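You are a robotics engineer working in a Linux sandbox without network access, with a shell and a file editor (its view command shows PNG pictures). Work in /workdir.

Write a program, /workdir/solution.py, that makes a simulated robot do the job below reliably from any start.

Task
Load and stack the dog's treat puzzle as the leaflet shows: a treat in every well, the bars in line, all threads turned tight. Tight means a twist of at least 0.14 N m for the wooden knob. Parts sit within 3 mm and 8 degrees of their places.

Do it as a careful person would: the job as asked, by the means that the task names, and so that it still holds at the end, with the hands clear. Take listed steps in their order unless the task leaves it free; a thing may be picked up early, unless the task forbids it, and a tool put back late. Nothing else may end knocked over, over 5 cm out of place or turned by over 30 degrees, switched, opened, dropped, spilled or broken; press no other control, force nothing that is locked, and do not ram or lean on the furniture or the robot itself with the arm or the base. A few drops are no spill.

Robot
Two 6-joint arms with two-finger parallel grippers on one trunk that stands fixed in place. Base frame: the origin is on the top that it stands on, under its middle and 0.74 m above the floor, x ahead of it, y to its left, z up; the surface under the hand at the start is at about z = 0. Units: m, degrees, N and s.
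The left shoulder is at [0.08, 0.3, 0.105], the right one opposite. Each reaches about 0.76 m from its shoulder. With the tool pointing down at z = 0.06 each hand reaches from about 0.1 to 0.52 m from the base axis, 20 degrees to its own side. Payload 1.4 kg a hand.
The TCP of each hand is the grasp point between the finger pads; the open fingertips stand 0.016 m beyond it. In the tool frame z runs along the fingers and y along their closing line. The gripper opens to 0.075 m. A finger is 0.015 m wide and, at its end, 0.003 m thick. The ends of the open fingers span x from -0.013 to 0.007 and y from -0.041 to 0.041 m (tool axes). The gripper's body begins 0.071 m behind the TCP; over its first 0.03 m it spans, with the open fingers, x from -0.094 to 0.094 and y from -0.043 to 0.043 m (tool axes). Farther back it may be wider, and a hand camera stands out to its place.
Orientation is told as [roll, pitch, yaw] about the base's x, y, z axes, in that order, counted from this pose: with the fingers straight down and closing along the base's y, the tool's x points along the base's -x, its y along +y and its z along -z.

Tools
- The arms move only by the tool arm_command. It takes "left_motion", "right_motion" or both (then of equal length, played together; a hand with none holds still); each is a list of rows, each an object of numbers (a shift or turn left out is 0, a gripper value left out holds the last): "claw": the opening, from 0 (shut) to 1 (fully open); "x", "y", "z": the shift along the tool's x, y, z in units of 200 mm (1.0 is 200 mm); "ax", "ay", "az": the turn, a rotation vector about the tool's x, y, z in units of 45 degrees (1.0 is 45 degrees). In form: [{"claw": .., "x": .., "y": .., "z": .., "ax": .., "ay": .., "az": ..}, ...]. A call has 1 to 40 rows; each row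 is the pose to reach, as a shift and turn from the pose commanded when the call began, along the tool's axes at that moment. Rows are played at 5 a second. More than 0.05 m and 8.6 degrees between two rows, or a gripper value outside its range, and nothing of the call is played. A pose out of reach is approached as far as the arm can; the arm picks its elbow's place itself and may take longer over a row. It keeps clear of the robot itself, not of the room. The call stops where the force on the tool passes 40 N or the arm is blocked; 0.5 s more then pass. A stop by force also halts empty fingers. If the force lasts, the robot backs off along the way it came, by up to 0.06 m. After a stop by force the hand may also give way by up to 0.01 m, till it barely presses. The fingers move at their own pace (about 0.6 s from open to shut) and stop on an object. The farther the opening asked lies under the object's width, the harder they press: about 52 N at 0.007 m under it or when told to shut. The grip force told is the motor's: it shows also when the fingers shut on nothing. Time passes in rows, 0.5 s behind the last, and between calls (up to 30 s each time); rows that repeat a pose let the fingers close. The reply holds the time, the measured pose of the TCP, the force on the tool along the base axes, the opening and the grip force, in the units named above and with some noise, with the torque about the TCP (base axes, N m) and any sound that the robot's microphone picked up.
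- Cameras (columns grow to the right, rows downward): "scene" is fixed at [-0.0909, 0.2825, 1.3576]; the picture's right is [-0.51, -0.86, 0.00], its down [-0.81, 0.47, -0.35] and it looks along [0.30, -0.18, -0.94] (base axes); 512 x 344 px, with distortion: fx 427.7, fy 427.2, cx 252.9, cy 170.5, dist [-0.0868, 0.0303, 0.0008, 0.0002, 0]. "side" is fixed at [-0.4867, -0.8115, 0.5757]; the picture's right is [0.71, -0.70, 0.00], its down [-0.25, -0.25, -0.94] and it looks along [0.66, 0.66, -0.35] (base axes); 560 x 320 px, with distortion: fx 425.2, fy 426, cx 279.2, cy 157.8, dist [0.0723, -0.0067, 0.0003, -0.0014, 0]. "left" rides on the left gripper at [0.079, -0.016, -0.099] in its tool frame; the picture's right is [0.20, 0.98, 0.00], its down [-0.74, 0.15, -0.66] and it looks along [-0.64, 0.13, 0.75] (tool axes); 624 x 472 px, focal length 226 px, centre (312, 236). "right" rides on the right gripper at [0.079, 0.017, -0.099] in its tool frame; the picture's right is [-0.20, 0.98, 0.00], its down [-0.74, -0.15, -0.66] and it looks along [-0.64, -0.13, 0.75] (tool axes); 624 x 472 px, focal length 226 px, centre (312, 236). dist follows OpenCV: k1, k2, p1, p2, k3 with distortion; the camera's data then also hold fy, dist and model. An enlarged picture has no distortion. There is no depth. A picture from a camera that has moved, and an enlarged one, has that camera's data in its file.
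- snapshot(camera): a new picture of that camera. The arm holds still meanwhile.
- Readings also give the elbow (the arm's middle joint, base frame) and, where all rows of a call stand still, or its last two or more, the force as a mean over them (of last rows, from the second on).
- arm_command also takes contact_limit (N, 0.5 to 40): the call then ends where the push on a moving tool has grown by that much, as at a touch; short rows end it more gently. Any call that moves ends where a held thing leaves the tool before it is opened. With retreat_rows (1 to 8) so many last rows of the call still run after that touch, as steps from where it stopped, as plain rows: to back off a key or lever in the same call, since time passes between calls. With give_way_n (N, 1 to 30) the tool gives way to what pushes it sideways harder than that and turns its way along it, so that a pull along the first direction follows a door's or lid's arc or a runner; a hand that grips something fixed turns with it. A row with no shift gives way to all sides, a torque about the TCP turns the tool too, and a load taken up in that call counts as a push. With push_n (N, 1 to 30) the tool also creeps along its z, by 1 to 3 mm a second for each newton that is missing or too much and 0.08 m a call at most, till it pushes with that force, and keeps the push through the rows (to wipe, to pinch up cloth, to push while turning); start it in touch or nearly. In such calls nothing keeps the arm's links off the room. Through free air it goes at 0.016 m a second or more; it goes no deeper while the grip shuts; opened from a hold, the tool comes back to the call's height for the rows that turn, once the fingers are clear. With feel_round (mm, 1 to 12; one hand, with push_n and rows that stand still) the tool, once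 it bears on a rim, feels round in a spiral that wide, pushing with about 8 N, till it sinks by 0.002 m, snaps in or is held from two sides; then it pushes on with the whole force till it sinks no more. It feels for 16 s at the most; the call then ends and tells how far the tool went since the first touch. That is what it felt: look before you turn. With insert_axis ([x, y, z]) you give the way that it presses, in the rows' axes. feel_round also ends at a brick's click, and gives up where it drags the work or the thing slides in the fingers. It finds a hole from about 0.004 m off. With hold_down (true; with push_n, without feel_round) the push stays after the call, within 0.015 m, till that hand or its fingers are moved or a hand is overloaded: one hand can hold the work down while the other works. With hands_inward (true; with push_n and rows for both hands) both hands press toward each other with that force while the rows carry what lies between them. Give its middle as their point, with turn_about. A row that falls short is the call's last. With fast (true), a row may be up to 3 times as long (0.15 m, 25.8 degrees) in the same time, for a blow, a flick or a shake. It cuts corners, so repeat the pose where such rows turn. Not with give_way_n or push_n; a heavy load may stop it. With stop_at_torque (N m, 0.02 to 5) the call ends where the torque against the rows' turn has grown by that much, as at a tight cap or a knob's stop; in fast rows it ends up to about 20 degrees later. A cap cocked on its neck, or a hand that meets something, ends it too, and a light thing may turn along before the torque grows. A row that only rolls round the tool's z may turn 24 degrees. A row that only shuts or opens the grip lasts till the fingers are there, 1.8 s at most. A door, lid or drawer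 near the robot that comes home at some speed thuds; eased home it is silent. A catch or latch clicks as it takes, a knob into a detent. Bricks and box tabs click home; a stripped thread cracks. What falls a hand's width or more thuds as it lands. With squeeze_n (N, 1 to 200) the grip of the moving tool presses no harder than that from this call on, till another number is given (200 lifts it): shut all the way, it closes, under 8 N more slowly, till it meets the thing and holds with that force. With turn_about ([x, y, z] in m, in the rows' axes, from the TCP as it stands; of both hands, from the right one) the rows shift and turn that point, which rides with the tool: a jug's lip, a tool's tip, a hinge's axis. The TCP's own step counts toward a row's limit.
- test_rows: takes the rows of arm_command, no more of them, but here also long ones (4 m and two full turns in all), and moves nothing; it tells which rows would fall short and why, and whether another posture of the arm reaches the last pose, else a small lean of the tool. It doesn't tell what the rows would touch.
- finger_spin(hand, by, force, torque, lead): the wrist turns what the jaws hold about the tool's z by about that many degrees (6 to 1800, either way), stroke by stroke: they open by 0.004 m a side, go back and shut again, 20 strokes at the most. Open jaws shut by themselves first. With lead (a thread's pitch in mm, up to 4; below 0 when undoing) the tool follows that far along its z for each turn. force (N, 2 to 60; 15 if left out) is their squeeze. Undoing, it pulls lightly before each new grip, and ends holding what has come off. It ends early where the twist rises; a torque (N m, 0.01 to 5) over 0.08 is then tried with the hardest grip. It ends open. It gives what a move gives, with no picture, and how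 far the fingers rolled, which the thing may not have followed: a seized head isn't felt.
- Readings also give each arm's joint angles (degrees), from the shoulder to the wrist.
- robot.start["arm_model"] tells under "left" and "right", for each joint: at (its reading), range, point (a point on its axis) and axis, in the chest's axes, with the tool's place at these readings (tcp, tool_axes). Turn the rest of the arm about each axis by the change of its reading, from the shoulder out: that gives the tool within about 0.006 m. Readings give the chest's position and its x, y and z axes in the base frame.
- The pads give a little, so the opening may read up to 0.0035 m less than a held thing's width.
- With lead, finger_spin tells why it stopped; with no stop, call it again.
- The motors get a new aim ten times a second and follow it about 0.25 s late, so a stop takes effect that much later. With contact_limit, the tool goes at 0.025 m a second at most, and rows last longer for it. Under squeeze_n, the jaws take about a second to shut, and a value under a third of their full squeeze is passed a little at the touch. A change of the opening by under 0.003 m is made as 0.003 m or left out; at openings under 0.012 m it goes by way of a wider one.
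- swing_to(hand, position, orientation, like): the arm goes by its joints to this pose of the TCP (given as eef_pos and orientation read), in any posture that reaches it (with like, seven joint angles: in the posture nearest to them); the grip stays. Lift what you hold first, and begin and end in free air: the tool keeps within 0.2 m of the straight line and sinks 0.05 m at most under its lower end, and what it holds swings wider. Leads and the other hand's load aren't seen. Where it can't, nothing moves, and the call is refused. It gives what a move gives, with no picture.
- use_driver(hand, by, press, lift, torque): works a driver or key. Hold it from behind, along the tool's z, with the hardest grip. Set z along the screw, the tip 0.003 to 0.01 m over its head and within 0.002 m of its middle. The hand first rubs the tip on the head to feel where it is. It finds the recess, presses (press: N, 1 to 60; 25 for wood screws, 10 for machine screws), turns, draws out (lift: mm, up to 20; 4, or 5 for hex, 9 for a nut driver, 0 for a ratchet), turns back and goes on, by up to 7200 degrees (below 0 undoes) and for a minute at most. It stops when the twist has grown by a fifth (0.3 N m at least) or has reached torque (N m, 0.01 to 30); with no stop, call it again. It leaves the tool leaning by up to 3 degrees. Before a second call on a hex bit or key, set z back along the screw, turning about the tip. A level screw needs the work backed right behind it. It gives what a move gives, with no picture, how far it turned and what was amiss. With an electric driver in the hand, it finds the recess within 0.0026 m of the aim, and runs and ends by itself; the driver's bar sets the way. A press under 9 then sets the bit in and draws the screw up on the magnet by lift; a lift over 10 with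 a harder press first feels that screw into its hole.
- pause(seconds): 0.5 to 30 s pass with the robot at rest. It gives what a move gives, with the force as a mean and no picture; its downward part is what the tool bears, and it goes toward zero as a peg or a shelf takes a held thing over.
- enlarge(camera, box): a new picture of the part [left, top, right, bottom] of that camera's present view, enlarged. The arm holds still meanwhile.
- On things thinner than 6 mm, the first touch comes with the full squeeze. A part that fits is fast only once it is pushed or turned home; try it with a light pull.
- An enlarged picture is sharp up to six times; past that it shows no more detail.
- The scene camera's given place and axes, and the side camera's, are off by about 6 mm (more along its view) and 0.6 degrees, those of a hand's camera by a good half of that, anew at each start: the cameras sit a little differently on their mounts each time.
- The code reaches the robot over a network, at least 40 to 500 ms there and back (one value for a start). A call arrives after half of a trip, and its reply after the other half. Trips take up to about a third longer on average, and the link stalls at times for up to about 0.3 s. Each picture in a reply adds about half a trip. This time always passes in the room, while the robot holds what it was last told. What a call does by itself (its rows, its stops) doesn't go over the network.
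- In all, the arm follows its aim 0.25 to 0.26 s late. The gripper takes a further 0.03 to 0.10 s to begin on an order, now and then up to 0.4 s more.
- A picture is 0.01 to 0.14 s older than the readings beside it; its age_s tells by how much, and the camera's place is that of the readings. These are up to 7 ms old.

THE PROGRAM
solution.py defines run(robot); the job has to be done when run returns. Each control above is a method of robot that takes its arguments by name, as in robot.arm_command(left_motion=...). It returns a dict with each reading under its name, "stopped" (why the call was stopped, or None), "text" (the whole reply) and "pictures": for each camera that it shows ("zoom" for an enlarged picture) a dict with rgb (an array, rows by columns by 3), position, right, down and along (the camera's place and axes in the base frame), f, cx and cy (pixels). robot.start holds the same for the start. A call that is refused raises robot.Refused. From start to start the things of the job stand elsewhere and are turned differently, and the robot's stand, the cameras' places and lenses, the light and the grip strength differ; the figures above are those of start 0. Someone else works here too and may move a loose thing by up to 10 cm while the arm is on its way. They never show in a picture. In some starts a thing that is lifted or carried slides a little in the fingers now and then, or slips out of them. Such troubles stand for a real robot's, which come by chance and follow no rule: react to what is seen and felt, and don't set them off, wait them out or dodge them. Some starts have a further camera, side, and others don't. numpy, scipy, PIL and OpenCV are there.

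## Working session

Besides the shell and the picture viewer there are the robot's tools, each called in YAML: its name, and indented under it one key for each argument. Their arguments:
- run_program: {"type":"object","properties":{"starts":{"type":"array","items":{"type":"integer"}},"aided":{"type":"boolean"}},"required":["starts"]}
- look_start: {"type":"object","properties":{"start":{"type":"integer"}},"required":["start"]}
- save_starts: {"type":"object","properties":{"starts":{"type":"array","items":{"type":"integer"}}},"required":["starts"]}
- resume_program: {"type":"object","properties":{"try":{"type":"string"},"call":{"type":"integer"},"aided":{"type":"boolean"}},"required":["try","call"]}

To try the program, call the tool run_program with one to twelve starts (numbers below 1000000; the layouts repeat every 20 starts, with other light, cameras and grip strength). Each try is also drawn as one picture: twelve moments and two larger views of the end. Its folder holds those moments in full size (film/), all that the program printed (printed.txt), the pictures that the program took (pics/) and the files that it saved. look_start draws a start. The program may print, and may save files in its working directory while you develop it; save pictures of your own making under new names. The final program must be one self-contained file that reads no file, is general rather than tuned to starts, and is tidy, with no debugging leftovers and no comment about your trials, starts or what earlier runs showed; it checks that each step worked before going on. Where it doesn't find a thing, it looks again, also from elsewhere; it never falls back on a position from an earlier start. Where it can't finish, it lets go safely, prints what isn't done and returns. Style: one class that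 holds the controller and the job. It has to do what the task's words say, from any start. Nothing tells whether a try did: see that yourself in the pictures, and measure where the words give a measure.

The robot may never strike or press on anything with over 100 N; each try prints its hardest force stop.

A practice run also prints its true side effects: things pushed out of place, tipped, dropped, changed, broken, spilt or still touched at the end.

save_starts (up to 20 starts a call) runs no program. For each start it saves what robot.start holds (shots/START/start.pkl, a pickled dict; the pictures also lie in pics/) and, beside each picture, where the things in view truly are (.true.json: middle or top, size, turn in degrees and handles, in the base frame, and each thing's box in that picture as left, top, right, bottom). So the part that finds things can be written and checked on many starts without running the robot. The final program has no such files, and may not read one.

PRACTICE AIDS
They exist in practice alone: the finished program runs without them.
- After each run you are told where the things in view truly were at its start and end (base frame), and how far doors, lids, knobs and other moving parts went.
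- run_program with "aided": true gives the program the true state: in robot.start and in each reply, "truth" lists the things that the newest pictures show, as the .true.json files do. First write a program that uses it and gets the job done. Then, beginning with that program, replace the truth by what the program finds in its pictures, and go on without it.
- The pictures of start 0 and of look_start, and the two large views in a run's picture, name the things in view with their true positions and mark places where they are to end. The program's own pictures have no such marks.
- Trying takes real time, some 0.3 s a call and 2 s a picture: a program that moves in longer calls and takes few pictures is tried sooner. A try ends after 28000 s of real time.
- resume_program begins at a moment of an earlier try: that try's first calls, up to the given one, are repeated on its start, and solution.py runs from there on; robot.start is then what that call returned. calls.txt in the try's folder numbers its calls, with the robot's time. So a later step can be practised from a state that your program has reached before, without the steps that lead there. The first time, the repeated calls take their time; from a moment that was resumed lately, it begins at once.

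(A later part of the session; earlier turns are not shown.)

```bash
cd /workdir && ls -la . src dev runs && wc -l src/* dev/*.py && cat build.sh && cat src/00_head.py
```

```text
.:
total 88
drwxr-xr-x  9 agent agent  4096 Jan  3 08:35 .
drwxr-xr-x 22 root  root   4096 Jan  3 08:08 ..
-rwxr-xr-x  1 agent agent   299 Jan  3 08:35 build.sh
drwxr-xr-x  2 agent agent  4096 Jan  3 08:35 dev
-rw-r--r--  1 agent agent   527 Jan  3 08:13 mont.py
drwxr-xr-x  2 agent agent  4096 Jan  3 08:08 pics
drwxr-xr-x 10 agent agent  4096 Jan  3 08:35 runs
drwxr-xr-x 22 agent agent  4096 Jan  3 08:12 shots
-rw-r--r--  1 agent agent 42244 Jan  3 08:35 solution.py
drwxr-xr-x  2 agent agent  4096 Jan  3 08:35 src
drwxr-xr-x  3 agent agent  4096 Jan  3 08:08 start0
drwxr-xr-x  2 agent agent  4096 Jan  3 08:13 view

dev:
total 280
drwxr-xr-x 2 agent agent   4096 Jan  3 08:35 .
drwxr-xr-x 9 agent agent   4096 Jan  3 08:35 ..
-rw-r--r-- 1 agent agent   2898 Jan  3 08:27 base.py
-rw-r--r-- 1 agent agent 127081 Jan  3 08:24 cal.pkl
-rw-r--r-- 1 agent agent  40018 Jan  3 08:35 devprog.py
-rw-r--r-- 1 agent agent    855 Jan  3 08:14 e1.py
-rw-r--r-- 1 agent agent   1777 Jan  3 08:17 e2.py
-rw-r--r-- 1 agent agent   1490 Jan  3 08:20 e3.py
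-rw-r--r-- 1 agent agent    750 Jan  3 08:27 e4.py
-rw-r--r-- 1 agent agent   2226 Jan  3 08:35 e5.py
-rw-r--r-- 1 agent agent   5479 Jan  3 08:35 harness.py
-rw-r--r-- 1 agent agent   1273 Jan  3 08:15 kin.py
-rw-r--r-- 1 agent agent   1022 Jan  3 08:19 m1.py
-rw-r--r-- 1 agent agent   1555 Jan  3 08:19 m2.py
-rw-r--r-- 1 agent agent   2612 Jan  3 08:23 m3.py
-rw-r--r-- 1 agent agent   3062 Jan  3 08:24 m4.py
-rw-r--r-- 1 agent agent   1367 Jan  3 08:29 m5.py
-rw-r--r-- 1 agent agent   1550 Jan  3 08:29 m6.py
-rw-r--r-- 1 agent agent   1987 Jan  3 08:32 m7.py
-rw-r--r-- 1 agent agent   4023 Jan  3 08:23 meas.py
-rw-r--r-- 1 agent agent  34539 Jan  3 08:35 prog.py

runs:
total 40
drwxr-xr-x 10 agent agent 4096 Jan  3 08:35 .
drwxr-xr-x  9 agent agent 4096 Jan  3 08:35 ..
drwxr-xr-x  4 agent agent 4096 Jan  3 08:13 002_start13
drwxr-xr-x  4 agent agent 4096 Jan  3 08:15 003_start14
drwxr-xr-x  4 agent agent 4096 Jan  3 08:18 004_start18
drwxr-xr-x  4 agent agent 4096 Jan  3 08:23 005_start18
drwxr-xr-x  4 agent agent 4096 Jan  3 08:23 005_start19
drwxr-xr-x  4 agent agent 4096 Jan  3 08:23 005_start38
drwxr-xr-x  4 agent agent 4096 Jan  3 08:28 006_start18
drwxr-xr-x  6 agent agent 4096 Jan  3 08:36 007_start8

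src:
total 52
drwxr-xr-x 2 agent agent  4096 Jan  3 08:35 .
drwxr-xr-x 9 agent agent  4096 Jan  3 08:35 ..
-rw-r--r-- 1 agent agent  7479 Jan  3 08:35 00_head.py
-rw-r--r-- 1 agent agent  7845 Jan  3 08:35 10_core.py
-rw-r--r-- 1 agent agent  8248 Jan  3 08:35 20_motion.py
-rw-r--r-- 1 agent agent 10918 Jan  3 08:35 30_vision.py
-rw-r--r-- 1 agent agent    49 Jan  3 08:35 99_run.py
   173 src/00_head.py
   143 src/10_core.py
   136 src/20_motion.py
   182 src/30_vision.py
     3 src/99_run.py
    54 dev/base.py
   718 dev/devprog.py
    20 dev/e1.py
    33 dev/e2.py
    30 dev/e3.py
    16 dev/e4.py
    29 dev/e5.py
    81 dev/harness.py
    29 dev/kin.py
    19 dev/m1.py
    25 dev/m2.py
    36 dev/m3.py
    48 dev/m4.py
    27 dev/m5.py
    30 dev/m6.py
    34 dev/m7.py
    70 dev/meas.py
   637 dev/prog.py
  2573 total
#!/bin/bash
# build.sh final | dev [experiment.py]
cd /workdir
cat src/*.py > dev/prog.py
cat dev/prog.py dev/harness.py > dev/devprog.py
if [ "$1" = final ]; then cp dev/prog.py solution.py; else cat dev/devprog.py $2 > solution.py; fi
python3 -c "import ast;ast.parse(open('solution.py').read())"
"""Loads and stacks the dog's treat puzzle.

The scene camera finds the things. Edge models of the parts, fitted to the pictures, feed one Kalman
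filter that holds the poses of all things together with the errors of the arms and cameras. The arms
are driven in joint space with their friction compensated, and every step is checked by eye.
"""
from types import SimpleNamespace

import cv2
import numpy as np
from scipy.spatial.transform import Rotation

HANDS = ("left", "right")
DOWN = np.diag([-1.0, 1.0, -1.0, 1.0])
FULL_OPENING = 0.075
JOINTS = [0, 1, 3, 4, 5, 6]
FRICTION_LAG = np.radians([0.36, 0.5, 0.58, 0.4, 0.33, 0.38])
SHOULDER_PLAY = np.radians(0.14)
WOBBLE = np.radians([0.08, 0.05, 0.05, 0.1, 0.1, 0.1])

WELL_OFFSET = 0.068
POST_TOP = 0.099
TRAY_FLOOR = 0.004


def disc(x, y, radius, bottom, top):
    return (x, y, radius, radius, radius, bottom, top)


def shape(solids, holes=(), spacing=0.005, rounded=False):
    """Upright prisms (x, y, half length, half width, corner radius, bottom, top), less the holes."""
    return SimpleNamespace(solids=list(solids), holes=list(holes), spacing=spacing, rounded=rounded,
                           height=solids[0][6])


def wells(top):
    return [disc(side * WELL_OFFSET, 0, 0.022, top - 0.017, top) for side in (1, -1)]


def tray(half_length, half_width):
    return shape([(0, 0, half_length, half_width, 0.012, 0, 0.014)],
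                 [(0, 0, half_length - 0.003, half_width - 0.003, 0.009, TRAY_FLOOR, 0.014)], 0.01, True)


SHAPES = {
    "base": shape([(0, 0, 0.12, 0.055, 0.025, 0.003, 0.028), disc(0, 0, 0.006, 0.028, 0.085),
                   disc(0, 0, 0.004, 0.087, POST_TOP)], wells(0.028)),
    "bar": shape([(0, 0, 0.1, 0.028, 0.0205, 0, 0.022)], wells(0.022) + [disc(0, 0, 0.0066, -0.01, 0.022)]),
    "cover": shape([(0, 0, 0.1, 0.028, 0.0205, 0, 0.014)], [disc(0, 0, 0.0066, -0.01, 0.014)]),
    "treat": shape([(0, 0, 0.012, 0.0058, 0.001, 0.0012, 0.0118)]
                   + [disc(x, y, 0.0055, 0.0012, 0.0118) for x in (-0.012, 0.012) for y in (-0.0045, 0.0045)],
                   spacing=0.0012, rounded=True),
    "knob": shape([disc(0, 0, 0.0176, 0.016, 0.028), disc(0, 0, 0.012, 0, 0.016), disc(0, 0, 0.0137, 0.028, 0.032)],
                  spacing=0.002, rounded=True),
    "treat tray": tray(0.12, 0.1),
    "parts tray": tray(0.135, 0.125),
}

# Straight stretches of one finger's outline, in the tool frame with y counted from its pad.
FINGER_EDGES = 1e-3 * np.array([[[6.8, 3.55, 11], [6.8, 6.77, -7]],
                                [[7.05, 9.57, -17], [7.15, 17.46, -36]],
                                [[-16.5, 0.17, 2], [-37.9, 1.56, -22]],
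                                [[6.1, 0.5, 16], [6.1, 1.1, 16]]])
# Cuts through one finger: z, least x, greatest x, thickness.
FINGER_CUTS = 1e-3 * np.array([[16, -0.5, 6.3, 2.7], [2, -16.5, 6.8, 5.2], [-13, -30, 7, 8], [-27, -43, 7, 13.7],
                               [-42, -68, 7, 20], [-48, -94, 7, 22], [-60, -94, 7, 22]])


def frame(position=(0, 0, 0), rotvec=(0, 0, 0)):
    """Homogeneous transforms; leading dimensions are kept."""
    position, rotvec = np.broadcast_arrays(np.asarray(position, float), np.asarray(rotvec, float))
    pose = np.tile(np.eye(4), position.shape[:-1] + (1, 1))
    pose[..., :3, :3] = Rotation.from_rotvec(rotvec.reshape(-1, 3).copy()).as_matrix().reshape(rotvec.shape + (3,))
    pose[..., :3, 3] = position
    return pose


def turn(axis, angle):
    return frame(rotvec=np.multiply.outer(angle, np.eye(3)["xyz".index(axis)]))


def up(height):
    return frame(np.multiply.outer(height, [0, 0, 1]))


def inverse(pose):
    return np.linalg.inv(pose)


def rotvec_of(pose):
    return Rotation.from_matrix(pose[..., :3, :3].reshape(-1, 3, 3)).as_rotvec().reshape(pose.shape[:-2] + (3,))


def heading(pose):
    return np.arctan2(pose[..., 1, 0], pose[..., 0, 0])


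def lean(pose):
    return np.arccos(np.clip(pose[..., 2, 2], -1, 1))


def wrap(angle, period=2 * np.pi):
    return (angle + period / 2) % period - period / 2


def apply(pose, points):
    return points @ np.swapaxes(pose[..., :3, :3], -1, -2) + pose[..., None, :3, 3]


def unit(vectors):
    return vectors / (np.linalg.norm(vectors, axis=-1, keepdims=True) + 1e-12)


def prism_distance(prism, points):
    x, y, half_length, half_width, radius, bottom, top = prism
    along = np.abs(points[..., 0] - x) - half_length + radius
    across = np.abs(points[..., 1] - y) - half_width + radius
    side = np.hypot(np.maximum(along, 0), np.maximum(across, 0)) + np.minimum(np.maximum(along, across), 0) - radius
    end = np.maximum(bottom - points[..., 2], points[..., 2] - top)
    return np.hypot(np.maximum(side, 0), np.maximum(end, 0)) + np.minimum(np.maximum(side, end), 0)


def shape_distance(form, points):
    """Signed distance of points, given in the shape's own frame."""
    distance = np.min([prism_distance(solid, points) for solid in form.solids], axis=0)
    for hole in form.holes:
        distance = np.maximum(distance, -prism_distance(hole[:6] + (1.0,), points))
    return distance


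def outline(prism, spacing):
    """Points around a prism at height 0 and their outward normals."""
    x, y, half_length, half_width, radius = prism[:5]
    core = np.array([half_length - radius, half_width - radius, 0])
    count = max(4, round(np.pi / 2 * radius / spacing))
    points, normals = [], []
    for quarter in range(4):
        angles = (quarter + np.append(np.arange(count) + 0.5, [count, count + 0.5]) / count) * np.pi / 2
        ways = np.stack([np.cos(angles), np.sin(angles), 0 * angles], axis=1)
        corner, following = core * np.sign(ways[0]), core * np.sign(ways[-1])
        steps = round(np.linalg.norm(following - corner) / spacing)
        points += [corner] * count + [corner + (following - corner) * (i + 0.5) / steps for i in range(steps)]
        normals += list(ways[:count]) + [ways[count]] * steps
    return np.array(points) + radius * np.array(normals) + [x, y, 0], np.array(normals)


def edge_points(form, eye):
    """The edges that face an eye: rows of point, tangent and a probe point just outside the surface."""
    rows, z = [], np.array([0, 0, 1.0])
    for solid in form.solids:
        points, normals = outline(solid, form.spacing)
        bottom, top = solid[5:]
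        facing = np.sum((eye - points) * normals, axis=1) > 0
        ring = np.stack([points, np.cross(z, normals), points + 0.0004 * normals], axis=1)
        rows.append((ring[~facing] if form.rounded else ring) + np.outer([top, 0, top - 0.0002], z))
        rows.append(ring[facing] + np.outer([bottom, 0, bottom + 0.0005], z))
        offset = eye - [solid[0], solid[1], eye[2]]
        if solid[2] == solid[4] and np.linalg.norm(offset) > 2 * solid[4]:
            for side in (1, -1):
                normal = turn("z", side * np.arccos(solid[4] / np.linalg.norm(offset)))[:3, :3] @ unit(offset)
                for height in np.arange(bottom + form.spacing, top - form.spacing / 2, 1.5 * form.spacing):
                    point = [solid[0], solid[1], height] + solid[4] * normal
                    rows.append([[point, z, point + 0.0004 * normal]])
    for hole in [] if form.rounded else form.holes:
        points, normals = outline(hole, 0.6 * form.spacing)
        rows.append(np.stack([points + hole[6] * z, np.cross(z, normals), points + (hole[6] + 0.0004) * z], axis=1))
    return np.concatenate(rows)


class Trouble(Exception):
    """A step didn't work out."""
```

```bash
cd /workdir && cat src/10_core.py src/20_motion.py
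```

```text
class TreatPuzzleJob:
    """The controller and the job."""

    def __init__(self, robot):
        self.robot = robot
        self.reply = robot.start
        self.random = np.random.default_rng(0)
        self.state, self.covariance, self.slots = np.zeros(0), np.zeros((0, 0)), {}
        self.things = {}
        self.leaflet_foot = np.inf
        self.arms = {}
        for hand in HANDS:
            self.set_up_arm(hand)
        self.reset_belief("scene", np.r_[0.005, 0.005, 0.009, np.radians([0.5, 0.5, 0.5])])

    # ---- Kinematics ----

    def set_up_arm(self, hand):
        """Reduces the arm's model to a planar linkage, with points written as radius + i * height."""
        start = self.robot.start
        model = start["arm_model"][hand]
        joints = np.radians(model["at"])[JOINTS]
        points = np.array(model["point"])[JOINTS] + start["chest position"]
        axes = np.array(model["axis"])[JOINTS]
        tool = frame(np.add(model["tcp"], start["chest position"]), rotvec_of(np.transpose(model["tool_axes"])))
        wrist = points[4] + axes[4] * np.dot(points[5] - points[4], axes[4])
        linkage = np.vstack([points[1:4], wrist]) - points[0]
        linkage = linkage @ np.cross(axes[1], [0, 0, 1]) + 1j * linkage[:, 2]
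        self.arms[hand] = SimpleNamespace(
            foot=points[0], shoulder=linkage[0], links=np.diff(linkage) * np.exp(1j * np.cumsum(joints[1:4])),
            signs=np.sign([axes[0, 2], axes[4, 0], axes[5, 2]]), tip=tool[:3, :3].T @ (tool[:3, 3] - wrist),
            limits=np.radians(model["range"])[JOINTS].T, joints=joints, command=tool, slack=np.zeros(6),
            load=np.zeros(6), mount=inverse(tool) @ self.stated_camera(start["pictures"][hand]))
        # Errors: joint zeros, the foot's shift and tilt, the shoulder's sag, the camera's place on the hand.
        self.reset_belief(hand, np.r_[np.radians([0.5, 0.3, 0.3, 3.5, 1.5, 2]), 0.005, 0.004, 0.005,
                                      np.radians([0.3, 0.3, 0.01, 0.15])])
        self.reset_belief(hand + " mount", np.r_[0.0025, 0.0025, 0.004, np.radians([0.25, 0.25, 0.25])])
        self.reset_belief(hand + " wobble", WOBBLE)

    def forward(self, hand, joints):
        """The tool's pose as the robot reads it at these joint angles."""
        arm = self.arms[hand]
        pitches = np.cumsum(joints[..., 1:4], axis=-1)
        wrist = arm.shoulder + np.sum(arm.links * np.exp(-1j * pitches), axis=-1)
        return (frame(arm.foot) @ turn("z", arm.signs[0] * joints[..., 0])
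                @ frame(np.stack([wrist.real, 0 * wrist.real, wrist.imag], axis=-1))
                @ turn("y", pitches[..., 2] - np.pi) @ turn("x", arm.signs[1] * (joints[..., 4] - np.pi / 2))
                @ turn("z", arm.signs[2] * joints[..., 5]) @ DOWN @ frame(arm.tip))

    def backward(self, hand, pose):
        """The joint angles at which the robot reads this pose, whether within their limits or not."""
        arm = self.arms[hand]
        wrist = frame(-arm.foot) @ pose @ frame(-arm.tip) @ DOWN
        swing = np.arctan2(wrist[..., 1, 3], wrist[..., 0, 3])
        wrist = turn("z", -swing) @ wrist
        pitch = np.arctan2(wrist[..., 0, 2], wrist[..., 2, 2]) + np.pi
        tilt = -np.arcsin(np.clip(wrist[..., 1, 2], -1, 1))
        roll = np.arctan2(wrist[..., 1, 0], wrist[..., 1, 1])
        span = wrist[..., 0, 3] + 1j * wrist[..., 2, 3] - arm.shoulder - arm.links[2] * np.exp(-1j * pitch)
        upper, fore = np.abs(arm.links[:2])
        rise = np.arccos(np.clip((upper ** 2 + np.abs(span) ** 2 - fore ** 2) / (2 * upper * np.abs(span)), -1, 1))
        elbow = upper * np.exp(1j * (np.angle(span) + rise))
        second = np.angle(arm.links[0] / elbow)
        third = wrap(np.angle(arm.links[1] / (span - elbow)) - second)
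        return np.stack([arm.signs[0] * swing, second, third, pitch - second - third,
                         arm.signs[1] * tilt + np.pi / 2, arm.signs[2] * roll], axis=-1)

    def arm_errors(self, hand, joints, state):
        """The estimated joint errors and the displacement of the whole arm."""
        arm, errors = self.arms[hand], state[..., self.slots[hand]]
        reach = np.sum(arm.links * np.exp(-1j * np.cumsum(joints[..., 1:4], axis=-1)), axis=-1).real
        sag = (np.radians(0.25) + errors[..., 12]) * (reach / 0.3 - 1)
        offsets = errors[..., :6] + state[..., self.slots[hand + " wobble"]] + np.multiply.outer(sag, np.eye(6)[1])
        # A wrong zero of the wrist's pitch turns the hand about its fingertips rather than about the joint.
        shift = errors[..., 6:9] + np.multiply.outer(errors[..., 3], [0.24, 0, -0.045])
        return offsets, frame(arm.foot + shift, errors[..., 9:12]) @ frame(-arm.foot)

    def tool_at(self, hand, joints, state=None):
        """Where the tool truly is at these joint angles."""
        offsets, displacement = self.arm_errors(hand, joints, self.state if state is None else state)
        return displacement @ self.forward(hand, joints + offsets)

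    def joints_for(self, hand, pose):
        """The joint angles that truly put the tool at this pose."""
        joints = self.backward(hand, inverse(self.arm_errors(hand, np.zeros(6), self.state)[1]) @ pose)
        return joints - self.arm_errors(hand, joints, self.state)[0]

    def joint_room(self, hand, joints):
        """How far the joints are from their nearest limit, in degrees."""
        low, high = self.arms[hand].limits
        return np.degrees(np.minimum(joints - low, high - joints).min(axis=-1))

    # ---- What is believed about the things ----

    def reset_belief(self, name, spread):
        if name not in self.slots:
            self.slots[name] = np.arange(len(spread)) + len(self.state)
            self.state = np.pad(self.state, (0, len(spread)))
            self.covariance = np.pad(self.covariance, (0, len(spread)))
        self.fade_belief(name, 0, spread)

    def fade_belief(self, name, kept, spread):
        slot = self.slots[name]
        self.state[slot] *= kept
        self.covariance[slot, :] *= kept
        self.covariance[:, slot] *= kept
        self.covariance[slot, slot] += (1 - kept ** 2) * np.square(spread)

    def believe(self, name, kind, pose, millimetres, degrees, parent=None):
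        """Enters a thing at a pose in the base frame; from now on it rides with its parent, a hand or a thing."""
        self.things[name] = SimpleNamespace(kind=kind, parent=parent, anchor=inverse(self.pose(parent)) @ pose)
        self.reset_belief(name, np.r_[1e-3 * np.array(millimetres), np.radians(degrees)])

    def doubt(self, name, millimetres, degrees):
        """Allows for a thing having moved."""
        slot = self.slots[name]
        self.covariance[slot, slot] += np.square(np.r_[1e-3 * np.array(millimetres), np.radians(degrees)])

    def pose(self, name, state=None):
        """The true pose of a hand's tool, or of the middle of a thing's underside."""
        state = self.state if state is None else state
        if name is None:
            return np.eye(4)
        if name in HANDS:
            return self.tool_at(name, self.arms[name].joints, state)
        thing, error = self.things[name], state[..., self.slots[name]]
        return self.pose(thing.parent, state) @ thing.anchor @ frame(error[..., :3], error[..., 3:])

    def form(self, name):
        return SHAPES[self.things[name].kind]

    def held_by(self, hand):
        return next((name for name, thing in self.things.items() if thing.parent == hand), None)

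    def opening(self, hand):
        return self.reply[hand + "_opening"]

    def distance_to(self, names, points):
        distance = np.full(points.shape[:-1], np.inf)
        for name in names:
            distance = np.minimum(distance, shape_distance(self.form(name), apply(inverse(self.pose(name)), points)))
        return distance

    # ---- Moving ----

    def take_reading(self, reply, moved=None, swings=()):
        """Updates the joint angles, refined by the finer position reading and less the shoulder's play."""
        self.reply = reply
        for hand, arm in self.arms.items():
            joints = np.radians(reply[hand + "_joint angles"])[JOINTS]
            places = self.forward(hand, joints + 1e-5 * np.eye(7, 6))[:, :3, 3]
            slope = (places[:6] - places[6]) / 1e-5
            miss = np.array(reply[hand + "_eef_pos"]) - places[6]
            joints += slope @ np.linalg.solve(slope.T @ slope + 0.04 * np.eye(3), miss)
            swing = swings[-1] if hand == moved and len(swings) else arm.joints[0]
            joints[0] = np.clip(swing, joints[0] - SHOULDER_PLAY, joints[0] + SHOULDER_PLAY)
            self.fade_belief(hand + " wobble", np.exp(-np.linalg.norm(joints - arm.joints) / 0.5), WOBBLE)
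            arm.joints = joints

    def follow(self, hand, path, opening=None, touching=False, **options):
        """Plays a row per set of joint angles, each joint led by the lag that its friction causes."""
        arm = self.arms[hand]
        for first in range(0, len(path), 38):
            part = path[first:first + 38]
            commands, previous = [], arm.joints
            for joints in part:
                moving = np.abs(joints - previous) > np.radians(0.04)
                arm.slack = np.where(moving, np.sign(joints - previous) * FRICTION_LAG, arm.slack)
                previous = np.where(moving, joints, previous)
                commands.append(np.clip(joints + arm.slack + arm.load, arm.limits[0] + 0.01, arm.limits[1] - 0.01))
            poses = self.forward(hand, np.array(commands + commands[-1:]))
            steps = inverse(arm.command) @ poses
            rows = [dict(zip(("x", "y", "z", "ax", "ay", "az"), row))
                    for row in np.c_[steps[:, :3, 3] / 0.2, rotvec_of(steps) / np.radians(45)].tolist()]
            if opening is not None:
                rows[0]["claw"] = float(np.clip(opening / FULL_OPENING, 0, 1))
            swung = np.ptp(np.append(part[:, 0], arm.joints[0])) > 3 * SHOULDER_PLAY
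            self.take_reading(self.robot.arm_command(**{hand + "_motion": rows}, **options), hand,
                              [part[-1, 0] - np.sign(arm.slack[0])] if swung else [])
            if self.reply["stopped"] or any("out of reach" in key for key in self.reply):
                self.lose_command(hand)
                return False
            arm.command = poses[-1]
            if not touching:
                arm.load = commands[-1] - arm.joints - arm.slack
        return True

    def lose_command(self, hand):
        """After a call that ended on its own, the robot aims at about where it stands."""
        arm = self.arms[hand]
        arm.command, arm.slack, arm.load = self.forward(hand, arm.joints), np.zeros(6), np.zeros(6)

    def eased(self, hand, waypoints, speed):
        """Joint angles per row along waypoints, starting and ending gently."""
        poses = self.forward(hand, waypoints)
        steps = inverse(poses[:-1]) @ poses[1:]
        rows = np.maximum(np.linalg.norm(steps[:, :3, 3], axis=1) * 5 / speed,
                          np.linalg.norm(rotvec_of(steps), axis=1) / np.radians(6))
        marks = np.append(0, np.cumsum(rows + 1e-9))
        count = int(marks[-1]) + (3 if marks[-1] > 0.5 else 1)
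        pace = np.minimum(1, np.minimum(np.arange(count) + 1, np.arange(count)[::-1] + 0.5) / 2)
        wanted = np.cumsum(pace) / pace.sum() * marks[-1]
        return np.stack([np.interp(wanted, marks, column) for column in waypoints.T], axis=1)

    def straight(self, hand, pose, speed=0.06, **options):
        """Moves the tool along a straight line."""
        here = self.pose(hand)
        step = inverse(here) @ pose
        shares = np.linspace(0, 1, 9)[:, None]
        waypoints = self.joints_for(hand, here @ frame(shares * step[:3, 3], shares * rotvec_of(step)))
        return self.follow(hand, self.eased(hand, waypoints, speed), **options)

    def settle(self, hand, pose, tolerance=0.0005):
        """Corrects the tool's pose in free air; tells whether it got near."""
        for attempt in range(6):
            miss = inverse(self.pose(hand)) @ pose
            distance = max(np.linalg.norm(miss[:3, 3]), 0.04 * np.linalg.norm(rotvec_of(miss)))
            if distance < tolerance or attempt == 5 or (attempt > 1 and distance > 0.004):
                return distance < 0.002 + tolerance
            self.straight(hand, pose)

    def set_grip(self, hand, opening, **options):
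        row = {"claw": float(np.clip(opening / FULL_OPENING, 0, 1))}
        self.take_reading(self.robot.arm_command(**{hand + "_motion": [row] * 4}, **options))

    @staticmethod
    def hand_points(opening):
        """Points on the surface of the fingers, the gripper's body and the camera, in the tool frame."""
        cuts = np.array([np.interp(np.linspace(0, 6, 16), np.arange(7), column) for column in FINGER_CUTS.T]).T
        fingers = [(x, side * (opening / 2 + y), z) for z, back, front, thickness in cuts for side in (1, -1)
                   for x in np.linspace(back, front, 2 + int((front - back) / 0.012)) for y in (0, thickness)]
        body = [(x, y, -0.06) for x in np.linspace(-0.094, 0.007, 9) for y in np.linspace(-0.045, 0.045, 9)]
        camera = [(0.087 + x, y, -0.109 + z) for x, z in ((0.02, 0), (0.01, 0.01), (0, 0.02), (-0.01, 0.01), (-0.02, 0),
                                                          (-0.04, -0.008), (-0.06, -0.008))
                  for y in np.linspace(-0.032, 0.032, 5)]
        return np.array(fingers + body + camera)

    def clearance(self, poses, points, ignored=()):
        """For each tool pose, how far points that ride with the tool stay from everything else."""
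        points = apply(poses, points)
        x, y, z = np.moveaxis(points, -1, 0)
        leaflet = 0.9 * (self.leaflet_foot - x) + 0.4 * z
        trunk = np.hypot(x, y) - 0.05
        things = self.distance_to([name for name in self.things if name not in ignored], points)
        return np.min([z, leaflet, trunk, things], axis=(0, -1))

    def travel(self, hand, goal, opening=None):
        """Goes to joint angles by the lowest way that keeps the hand and its load clear."""
        arm, held = self.arms[hand], self.held_by(hand)
        points = self.hand_points(max(self.opening(hand), opening or 0))
        if held:
            solids = self.form(held).solids
            underside = np.vstack([outline(solid, 0.01)[0] * [1, share, 1] + [0, 0, solid[5]]
                                   for solid in solids for share in (1, 0.3)])
            points = np.vstack([points, apply(inverse(self.pose(hand)) @ self.pose(held), underside)])
        ends = self.tool_at(hand, np.array([arm.joints, goal]))
        at_ends = self.clearance(ends, points, [held])
        routes = []
        for height in np.arange(0.05, 0.2, 0.015):
            raised = self.joints_for(hand, up(np.maximum(height - ends[:, 2, 3], 0)) @ ends)
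            raised = np.clip(raised, arm.limits[0] + 0.03, arm.limits[1] - 0.03)
            waypoints = np.vstack([np.linspace(a, b, 6) for a, b in zip([arm.joints, *raised], [*raised, goal])])
            poses = self.tool_at(hand, self.eased(hand, waypoints, 0.05))
            from_ends = np.linalg.norm(poses[:, None, :2, 3] - ends[:, :2, 3], axis=-1)
            wanted = np.minimum(0.016, (at_ends - 0.002 + 0.2 * from_ends).min(axis=1))
            routes.append(((self.clearance(poses, points, [held]) - wanted).min(), waypoints))
            if routes[-1][0] > 0:
                break
        waypoints = max(routes, key=lambda route: route[0])[1]
        if not self.follow(hand, self.eased(hand, waypoints, 0.12 if held else 0.17), opening):
            raise Trouble(f"the {hand} arm was stopped on its way ({self.reply['stopped']})")

    def park(self, hand):
        """Folds the arm to its own side, out of the scene camera's view of the things."""
        arm = self.arms[hand]
        goal = np.radians([65 * arm.signs[0] * np.sign(arm.foot[1]), -18, 112, 78, 90, 0])
        if np.abs(goal - arm.joints).max() > 0.1:
            self.travel(hand, goal)
```

```bash
cd /workdir && cat src/30_vision.py src/99_run.py
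```

```text
    # ---- Measuring in pictures ----

    @staticmethod
    def stated_camera(picture):
        return frame(picture["position"], rotvec_of(np.transpose([picture[k] for k in ("right", "down", "along")])))

    def view(self, camera, box=None):
        """A new picture, enlarged if a box is given."""
        if box is None:
            picture = self.robot.snapshot(camera=camera)["pictures"][camera]
        else:
            picture = self.robot.enlarge(camera=camera, box=[int(edge) for edge in box])["pictures"]["zoom"]
        rgb = cv2.GaussianBlur(np.asarray(picture["rgb"], np.float32), (0, 0), 0.7)
        return SimpleNamespace(camera=camera, rgb=rgb, stated=self.stated_camera(picture), focal=picture["f"],
                               centre=np.array([picture["cx"], picture["cy"]]) - 0.5,
                               size=np.array(rgb.shape[1::-1]))

    def scene_view(self, point, radius):
        """The scene camera's picture, enlarged around a point."""
        picture = self.robot.start["pictures"]["scene"]
        local = apply(inverse(self.stated_camera(picture)), np.array([point], float))
        lens = np.array([[picture["f"], 0, picture["cx"]], [0, picture["f"], picture["cy"]], [0, 0, 1.0]])
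        distortion = np.array(picture.get("dist", np.zeros(5)), float)
        middle = cv2.projectPoints(local, np.zeros(3), np.zeros(3), lens, distortion)[0].ravel()
        size = np.array(picture["rgb"].shape[1::-1])
        half = size * min(0.5, picture["f"] * radius / local[0, 2] / size.min())
        middle = np.clip(middle, half, size - half)
        return self.view("scene", np.r_[middle - half, middle + half])

    def camera_pose(self, view, state=None):
        state = self.state if state is None else state
        if view.camera in HANDS:
            mount = self.pose(view.camera, state) @ self.arms[view.camera].mount
            error = state[..., self.slots[view.camera + " mount"]]
        else:
            mount, error = view.stated, state[..., self.slots[view.camera]]
        return mount @ frame(error[..., :3], error[..., 3:])

    @staticmethod
    def pixels(view, points):
        """Projects points given in the camera's frame."""
        return view.centre + view.focal * points[..., :2] / np.maximum(points[..., 2:], 1e-3)

    @staticmethod
    def sample(image, pixels):
        return cv2.remap(image, pixels.astype(np.float32), None, cv2.INTER_CUBIC, borderMode=cv2.BORDER_REPLICATE)

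    def open_to_view(self, view, points):
        """Which points lie inside the picture and not behind the camera's own hand."""
        free = np.zeros(view.size[::-1], np.uint8)
        free[4:-4, 4:-4] = 1
        into_camera = inverse(self.camera_pose(view))
        if view.camera in HANDS:
            half = self.opening(view.camera) / 2
            lumps = [[(x, side * (half + y), z) for z, back, front, thickness in FINGER_CUTS[i:i + 2]
                      for x in (back, front) for y in (0, thickness)] for i in range(6) for side in (1, -1)]
            lumps.append([(x, y, z) for x in (-0.094, 0.007) for y in (-0.05, 0.05) for z in (-0.055, -0.12)])
            for lump in lumps:
                corners = self.pixels(view, apply(into_camera @ self.pose(view.camera), np.array(lump)))
                cv2.fillConvexPoly(free, cv2.convexHull(np.rint(corners).astype(np.int32)), 0)
            free = cv2.erode(free, np.ones((5, 5), np.uint8))
        column, row = np.clip(np.rint(self.pixels(view, apply(into_camera, points))), 0, view.size - 1).astype(int).T
        return free[row, column] > 0

    def visible_edges(self, view, name):
        """Points and tangents, in their own frame, of the edges of a thing or of a hand's fingers."""
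        if name in HANDS:
            rows = [[a + share * (b - a) + [0, self.opening(name) / 2, 0], unit(b - a)]
                    for a, b in FINGER_EDGES for share in np.linspace(0, 1, 2 + int(np.linalg.norm(b - a) / 0.002))]
            return np.vstack([rows, np.multiply(rows, [1, -1, 1])])
        pose, eye = self.pose(name), self.camera_pose(view)[:3, 3]
        edges = edge_points(self.form(name), apply(inverse(pose), eye)[0])
        edges = edges[self.open_to_view(view, apply(pose, edges[:, 0]))]
        probes = apply(pose, edges[:, 2])[:, None]
        reach = np.append(np.arange(0, 0.01, 0.001), np.arange(0.01, 0.16, 0.003))[:, None]
        seen = self.distance_to(self.things, probes + reach * unit(eye - probes)).min(axis=1) > 0
        if self.form(name).rounded:
            seen &= self.distance_to([name], probes - reach[:20] * unit(eye - probes)).min(axis=1) > 0
        return edges[seen, :2]

    def project_edges(self, view, edges, state):
        """Pixels and normals of the edge points, and how the pixels change with the state."""
        states = state + 1e-6 * np.eye(len(state) + 1, len(state))
        into_camera = inverse(self.camera_pose(view, states))
        places, ahead = [], []
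        for name, rows in edges.items():
            relative = into_camera @ self.pose(name, states)
            places.append(self.pixels(view, apply(relative, rows[:, 0])))
            ahead.append(self.pixels(view, apply(relative[-1], rows[:, 0] + 1e-4 * rows[:, 1])))
        places = np.concatenate(places, axis=1)
        normals = unit(np.concatenate(ahead) - places[-1])[:, ::-1] * [1, -1]
        return places[-1], normals, np.moveaxis(places[:-1] - places[-1], 0, -1) / 1e-6

    @staticmethod
    def edge_maps(rgb):
        """How clearly each pixel lies on an edge, for eight directions of the edge's normal."""
        logs = np.log(np.maximum(rgb, 0) + 15)
        across, down = (cv2.Sobel(logs, cv2.CV_32F, *order) / 8 for order in ((1, 0), (0, 1)))
        slopes = np.array([np.linalg.norm(np.cos(a) * across + np.sin(a) * down, axis=2)
                           for a in np.arange(8) * np.pi / 8], np.float32)
        return np.maximum(slopes - np.roll(slopes, 4, axis=0), 0) / (slopes + 0.04)

    def rough_fit(self, view, edges):
        """The state, among those that the belief allows, that best lays the model over the picture's edges."""
        places, normals, slopes = self.project_edges(view, edges, self.state)
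        values, vectors = np.linalg.eigh(self.covariance)
        root = vectors * np.sqrt(np.maximum(values, 0))
        _, sizes, modes = np.linalg.svd(slopes.reshape(-1, len(root)) @ root, full_matrices=False)
        sizes = sizes / np.sqrt(len(places))
        if sizes[0] < 1:
            return self.state
        modes, sizes = root @ modes[sizes > 0.4].T, sizes[sizes > 0.4]
        chosen = self.random.permutation(len(places))[:160]
        places, shifts = places[chosen], slopes[chosen] @ modes
        bins = np.rint(np.arctan2(normals[chosen, 1], normals[chosen, 0]) * 8 / np.pi).astype(int) % 8
        maps = self.edge_maps(view.rgb)
        draws = 1.2 * self.random.standard_normal((6000, len(sizes)))
        for blur in (4, 3, 2, 1.5, 1, 0.7):
            blurred = np.array([cv2.GaussianBlur(layer, (0, 0), blur) for layer in maps])
            spots = np.clip(np.rint(places[..., None] + shifts @ draws.T), 0, view.size[:, None] - 1).astype(int)
            scores = blurred[bins[:, None], spots[:, 1], spots[:, 0]].mean(axis=0)
            best = draws[np.argsort(-scores * np.exp(-0.004 * np.sum(draws ** 2, axis=1)))[:40]]
            scatter = self.random.standard_normal((2400, len(sizes))) * np.minimum(0.5, 0.6 * blur / sizes)
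            draws = np.vstack([best, np.repeat(best, 60, axis=0) + scatter])
        return self.state + modes @ best[0]

    def nearest_edges(self, view, places, normals, reach):
        """How far along each normal the picture's edge lies, and whether there is one."""
        steps = np.arange(-reach - 1, reach + 1.01, 0.25)
        lines = places[:, None] + steps[:, None] * normals[:, None]
        sideways = normals[:, None, ::-1] * [1, -1]
        colours = sum(self.sample(view.rgb, lines + side * sideways) for side in (-1, 0, 1)) / 3
        slopes = np.linalg.norm(colours[:, 4:] - colours[:, :-4], axis=2) / (colours.mean(axis=(1, 2))[:, None] + 15)
        middle, steps = slopes[:, 1:-1], steps[3:-3]
        peaks = (middle >= slopes[:, :-2]) & (middle >= slopes[:, 2:]) & (middle > 0.03)
        best = np.argmax(peaks * middle * np.exp(-0.5 * (steps / reach) ** 2), axis=1)
        return steps[best], peaks.any(axis=1)

    def fit(self, view, names):
        """One filter update; returns state, covariance and the share of each thing's edges that was found."""
        before = self.state
        try:
            for rough in (True, False):
                edges = {name: self.visible_edges(view, name) for name in names}
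                edges = {name: rows for name, rows in edges.items() if len(rows) >= 15}
                if not edges:
                    return before, self.covariance, {}
                if rough:
                    self.state = state = self.rough_fit(view, edges)
        finally:
            self.state = before
        counts = [len(rows) for rows in edges.values()]
        eye = self.camera_pose(view)[:3, 3]
        scales = [view.focal / np.linalg.norm(self.pose(name)[:3, 3] - eye) for name in edges]
        noise = np.repeat(np.hypot(0.35, 0.00015 * np.array(scales)), counts)
        worth = np.repeat(np.minimum(1, 30 / np.array(counts)), counts) / noise ** 2
        for reach in (4, 3, 2, 2, 2):
            places, normals, slopes = self.project_edges(view, edges, state)
            gaps, found = self.nearest_edges(view, places, normals, reach)
            slopes = np.einsum("pi,pis->ps", normals, slopes)
            wanted, misses = gaps + slopes @ (state - before), gaps / 2
            for _ in range(3):
                weights = found * worth / (1 + (misses / (0.7 * reach * noise)) ** 2) ** 2
                information = slopes.T @ (weights[:, None] * slopes)
                covariance = np.linalg.solve(np.eye(len(state)) + self.covariance @ information, self.covariance)
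                state = before + covariance @ slopes.T @ (weights * wanted)
                misses = wanted - slopes @ (state - before)
        gaps, found = self.nearest_edges(view, *self.project_edges(view, edges, state)[:2], 4)
        matched = np.split(found & (np.abs(gaps) < 2.3 * noise), np.cumsum(counts)[:-1])
        return state, (covariance + covariance.T) / 2, {name: part.mean() for name, part in zip(edges, matched)}

    def measure(self, view, names):
        """Updates the belief from a picture; returns the names of the things that were recognised in it."""
        names = list(names)
        while names:
            state, covariance, shares = self.fit(view, names)
            if shares and min(shares.values()) > 0.45:
                self.state, self.covariance = state, covariance
                return list(shares)
            names = sorted(shares, key=shares.get)[1:]
        return []


def run(robot):
    TreatPuzzleJob(robot).run()
```

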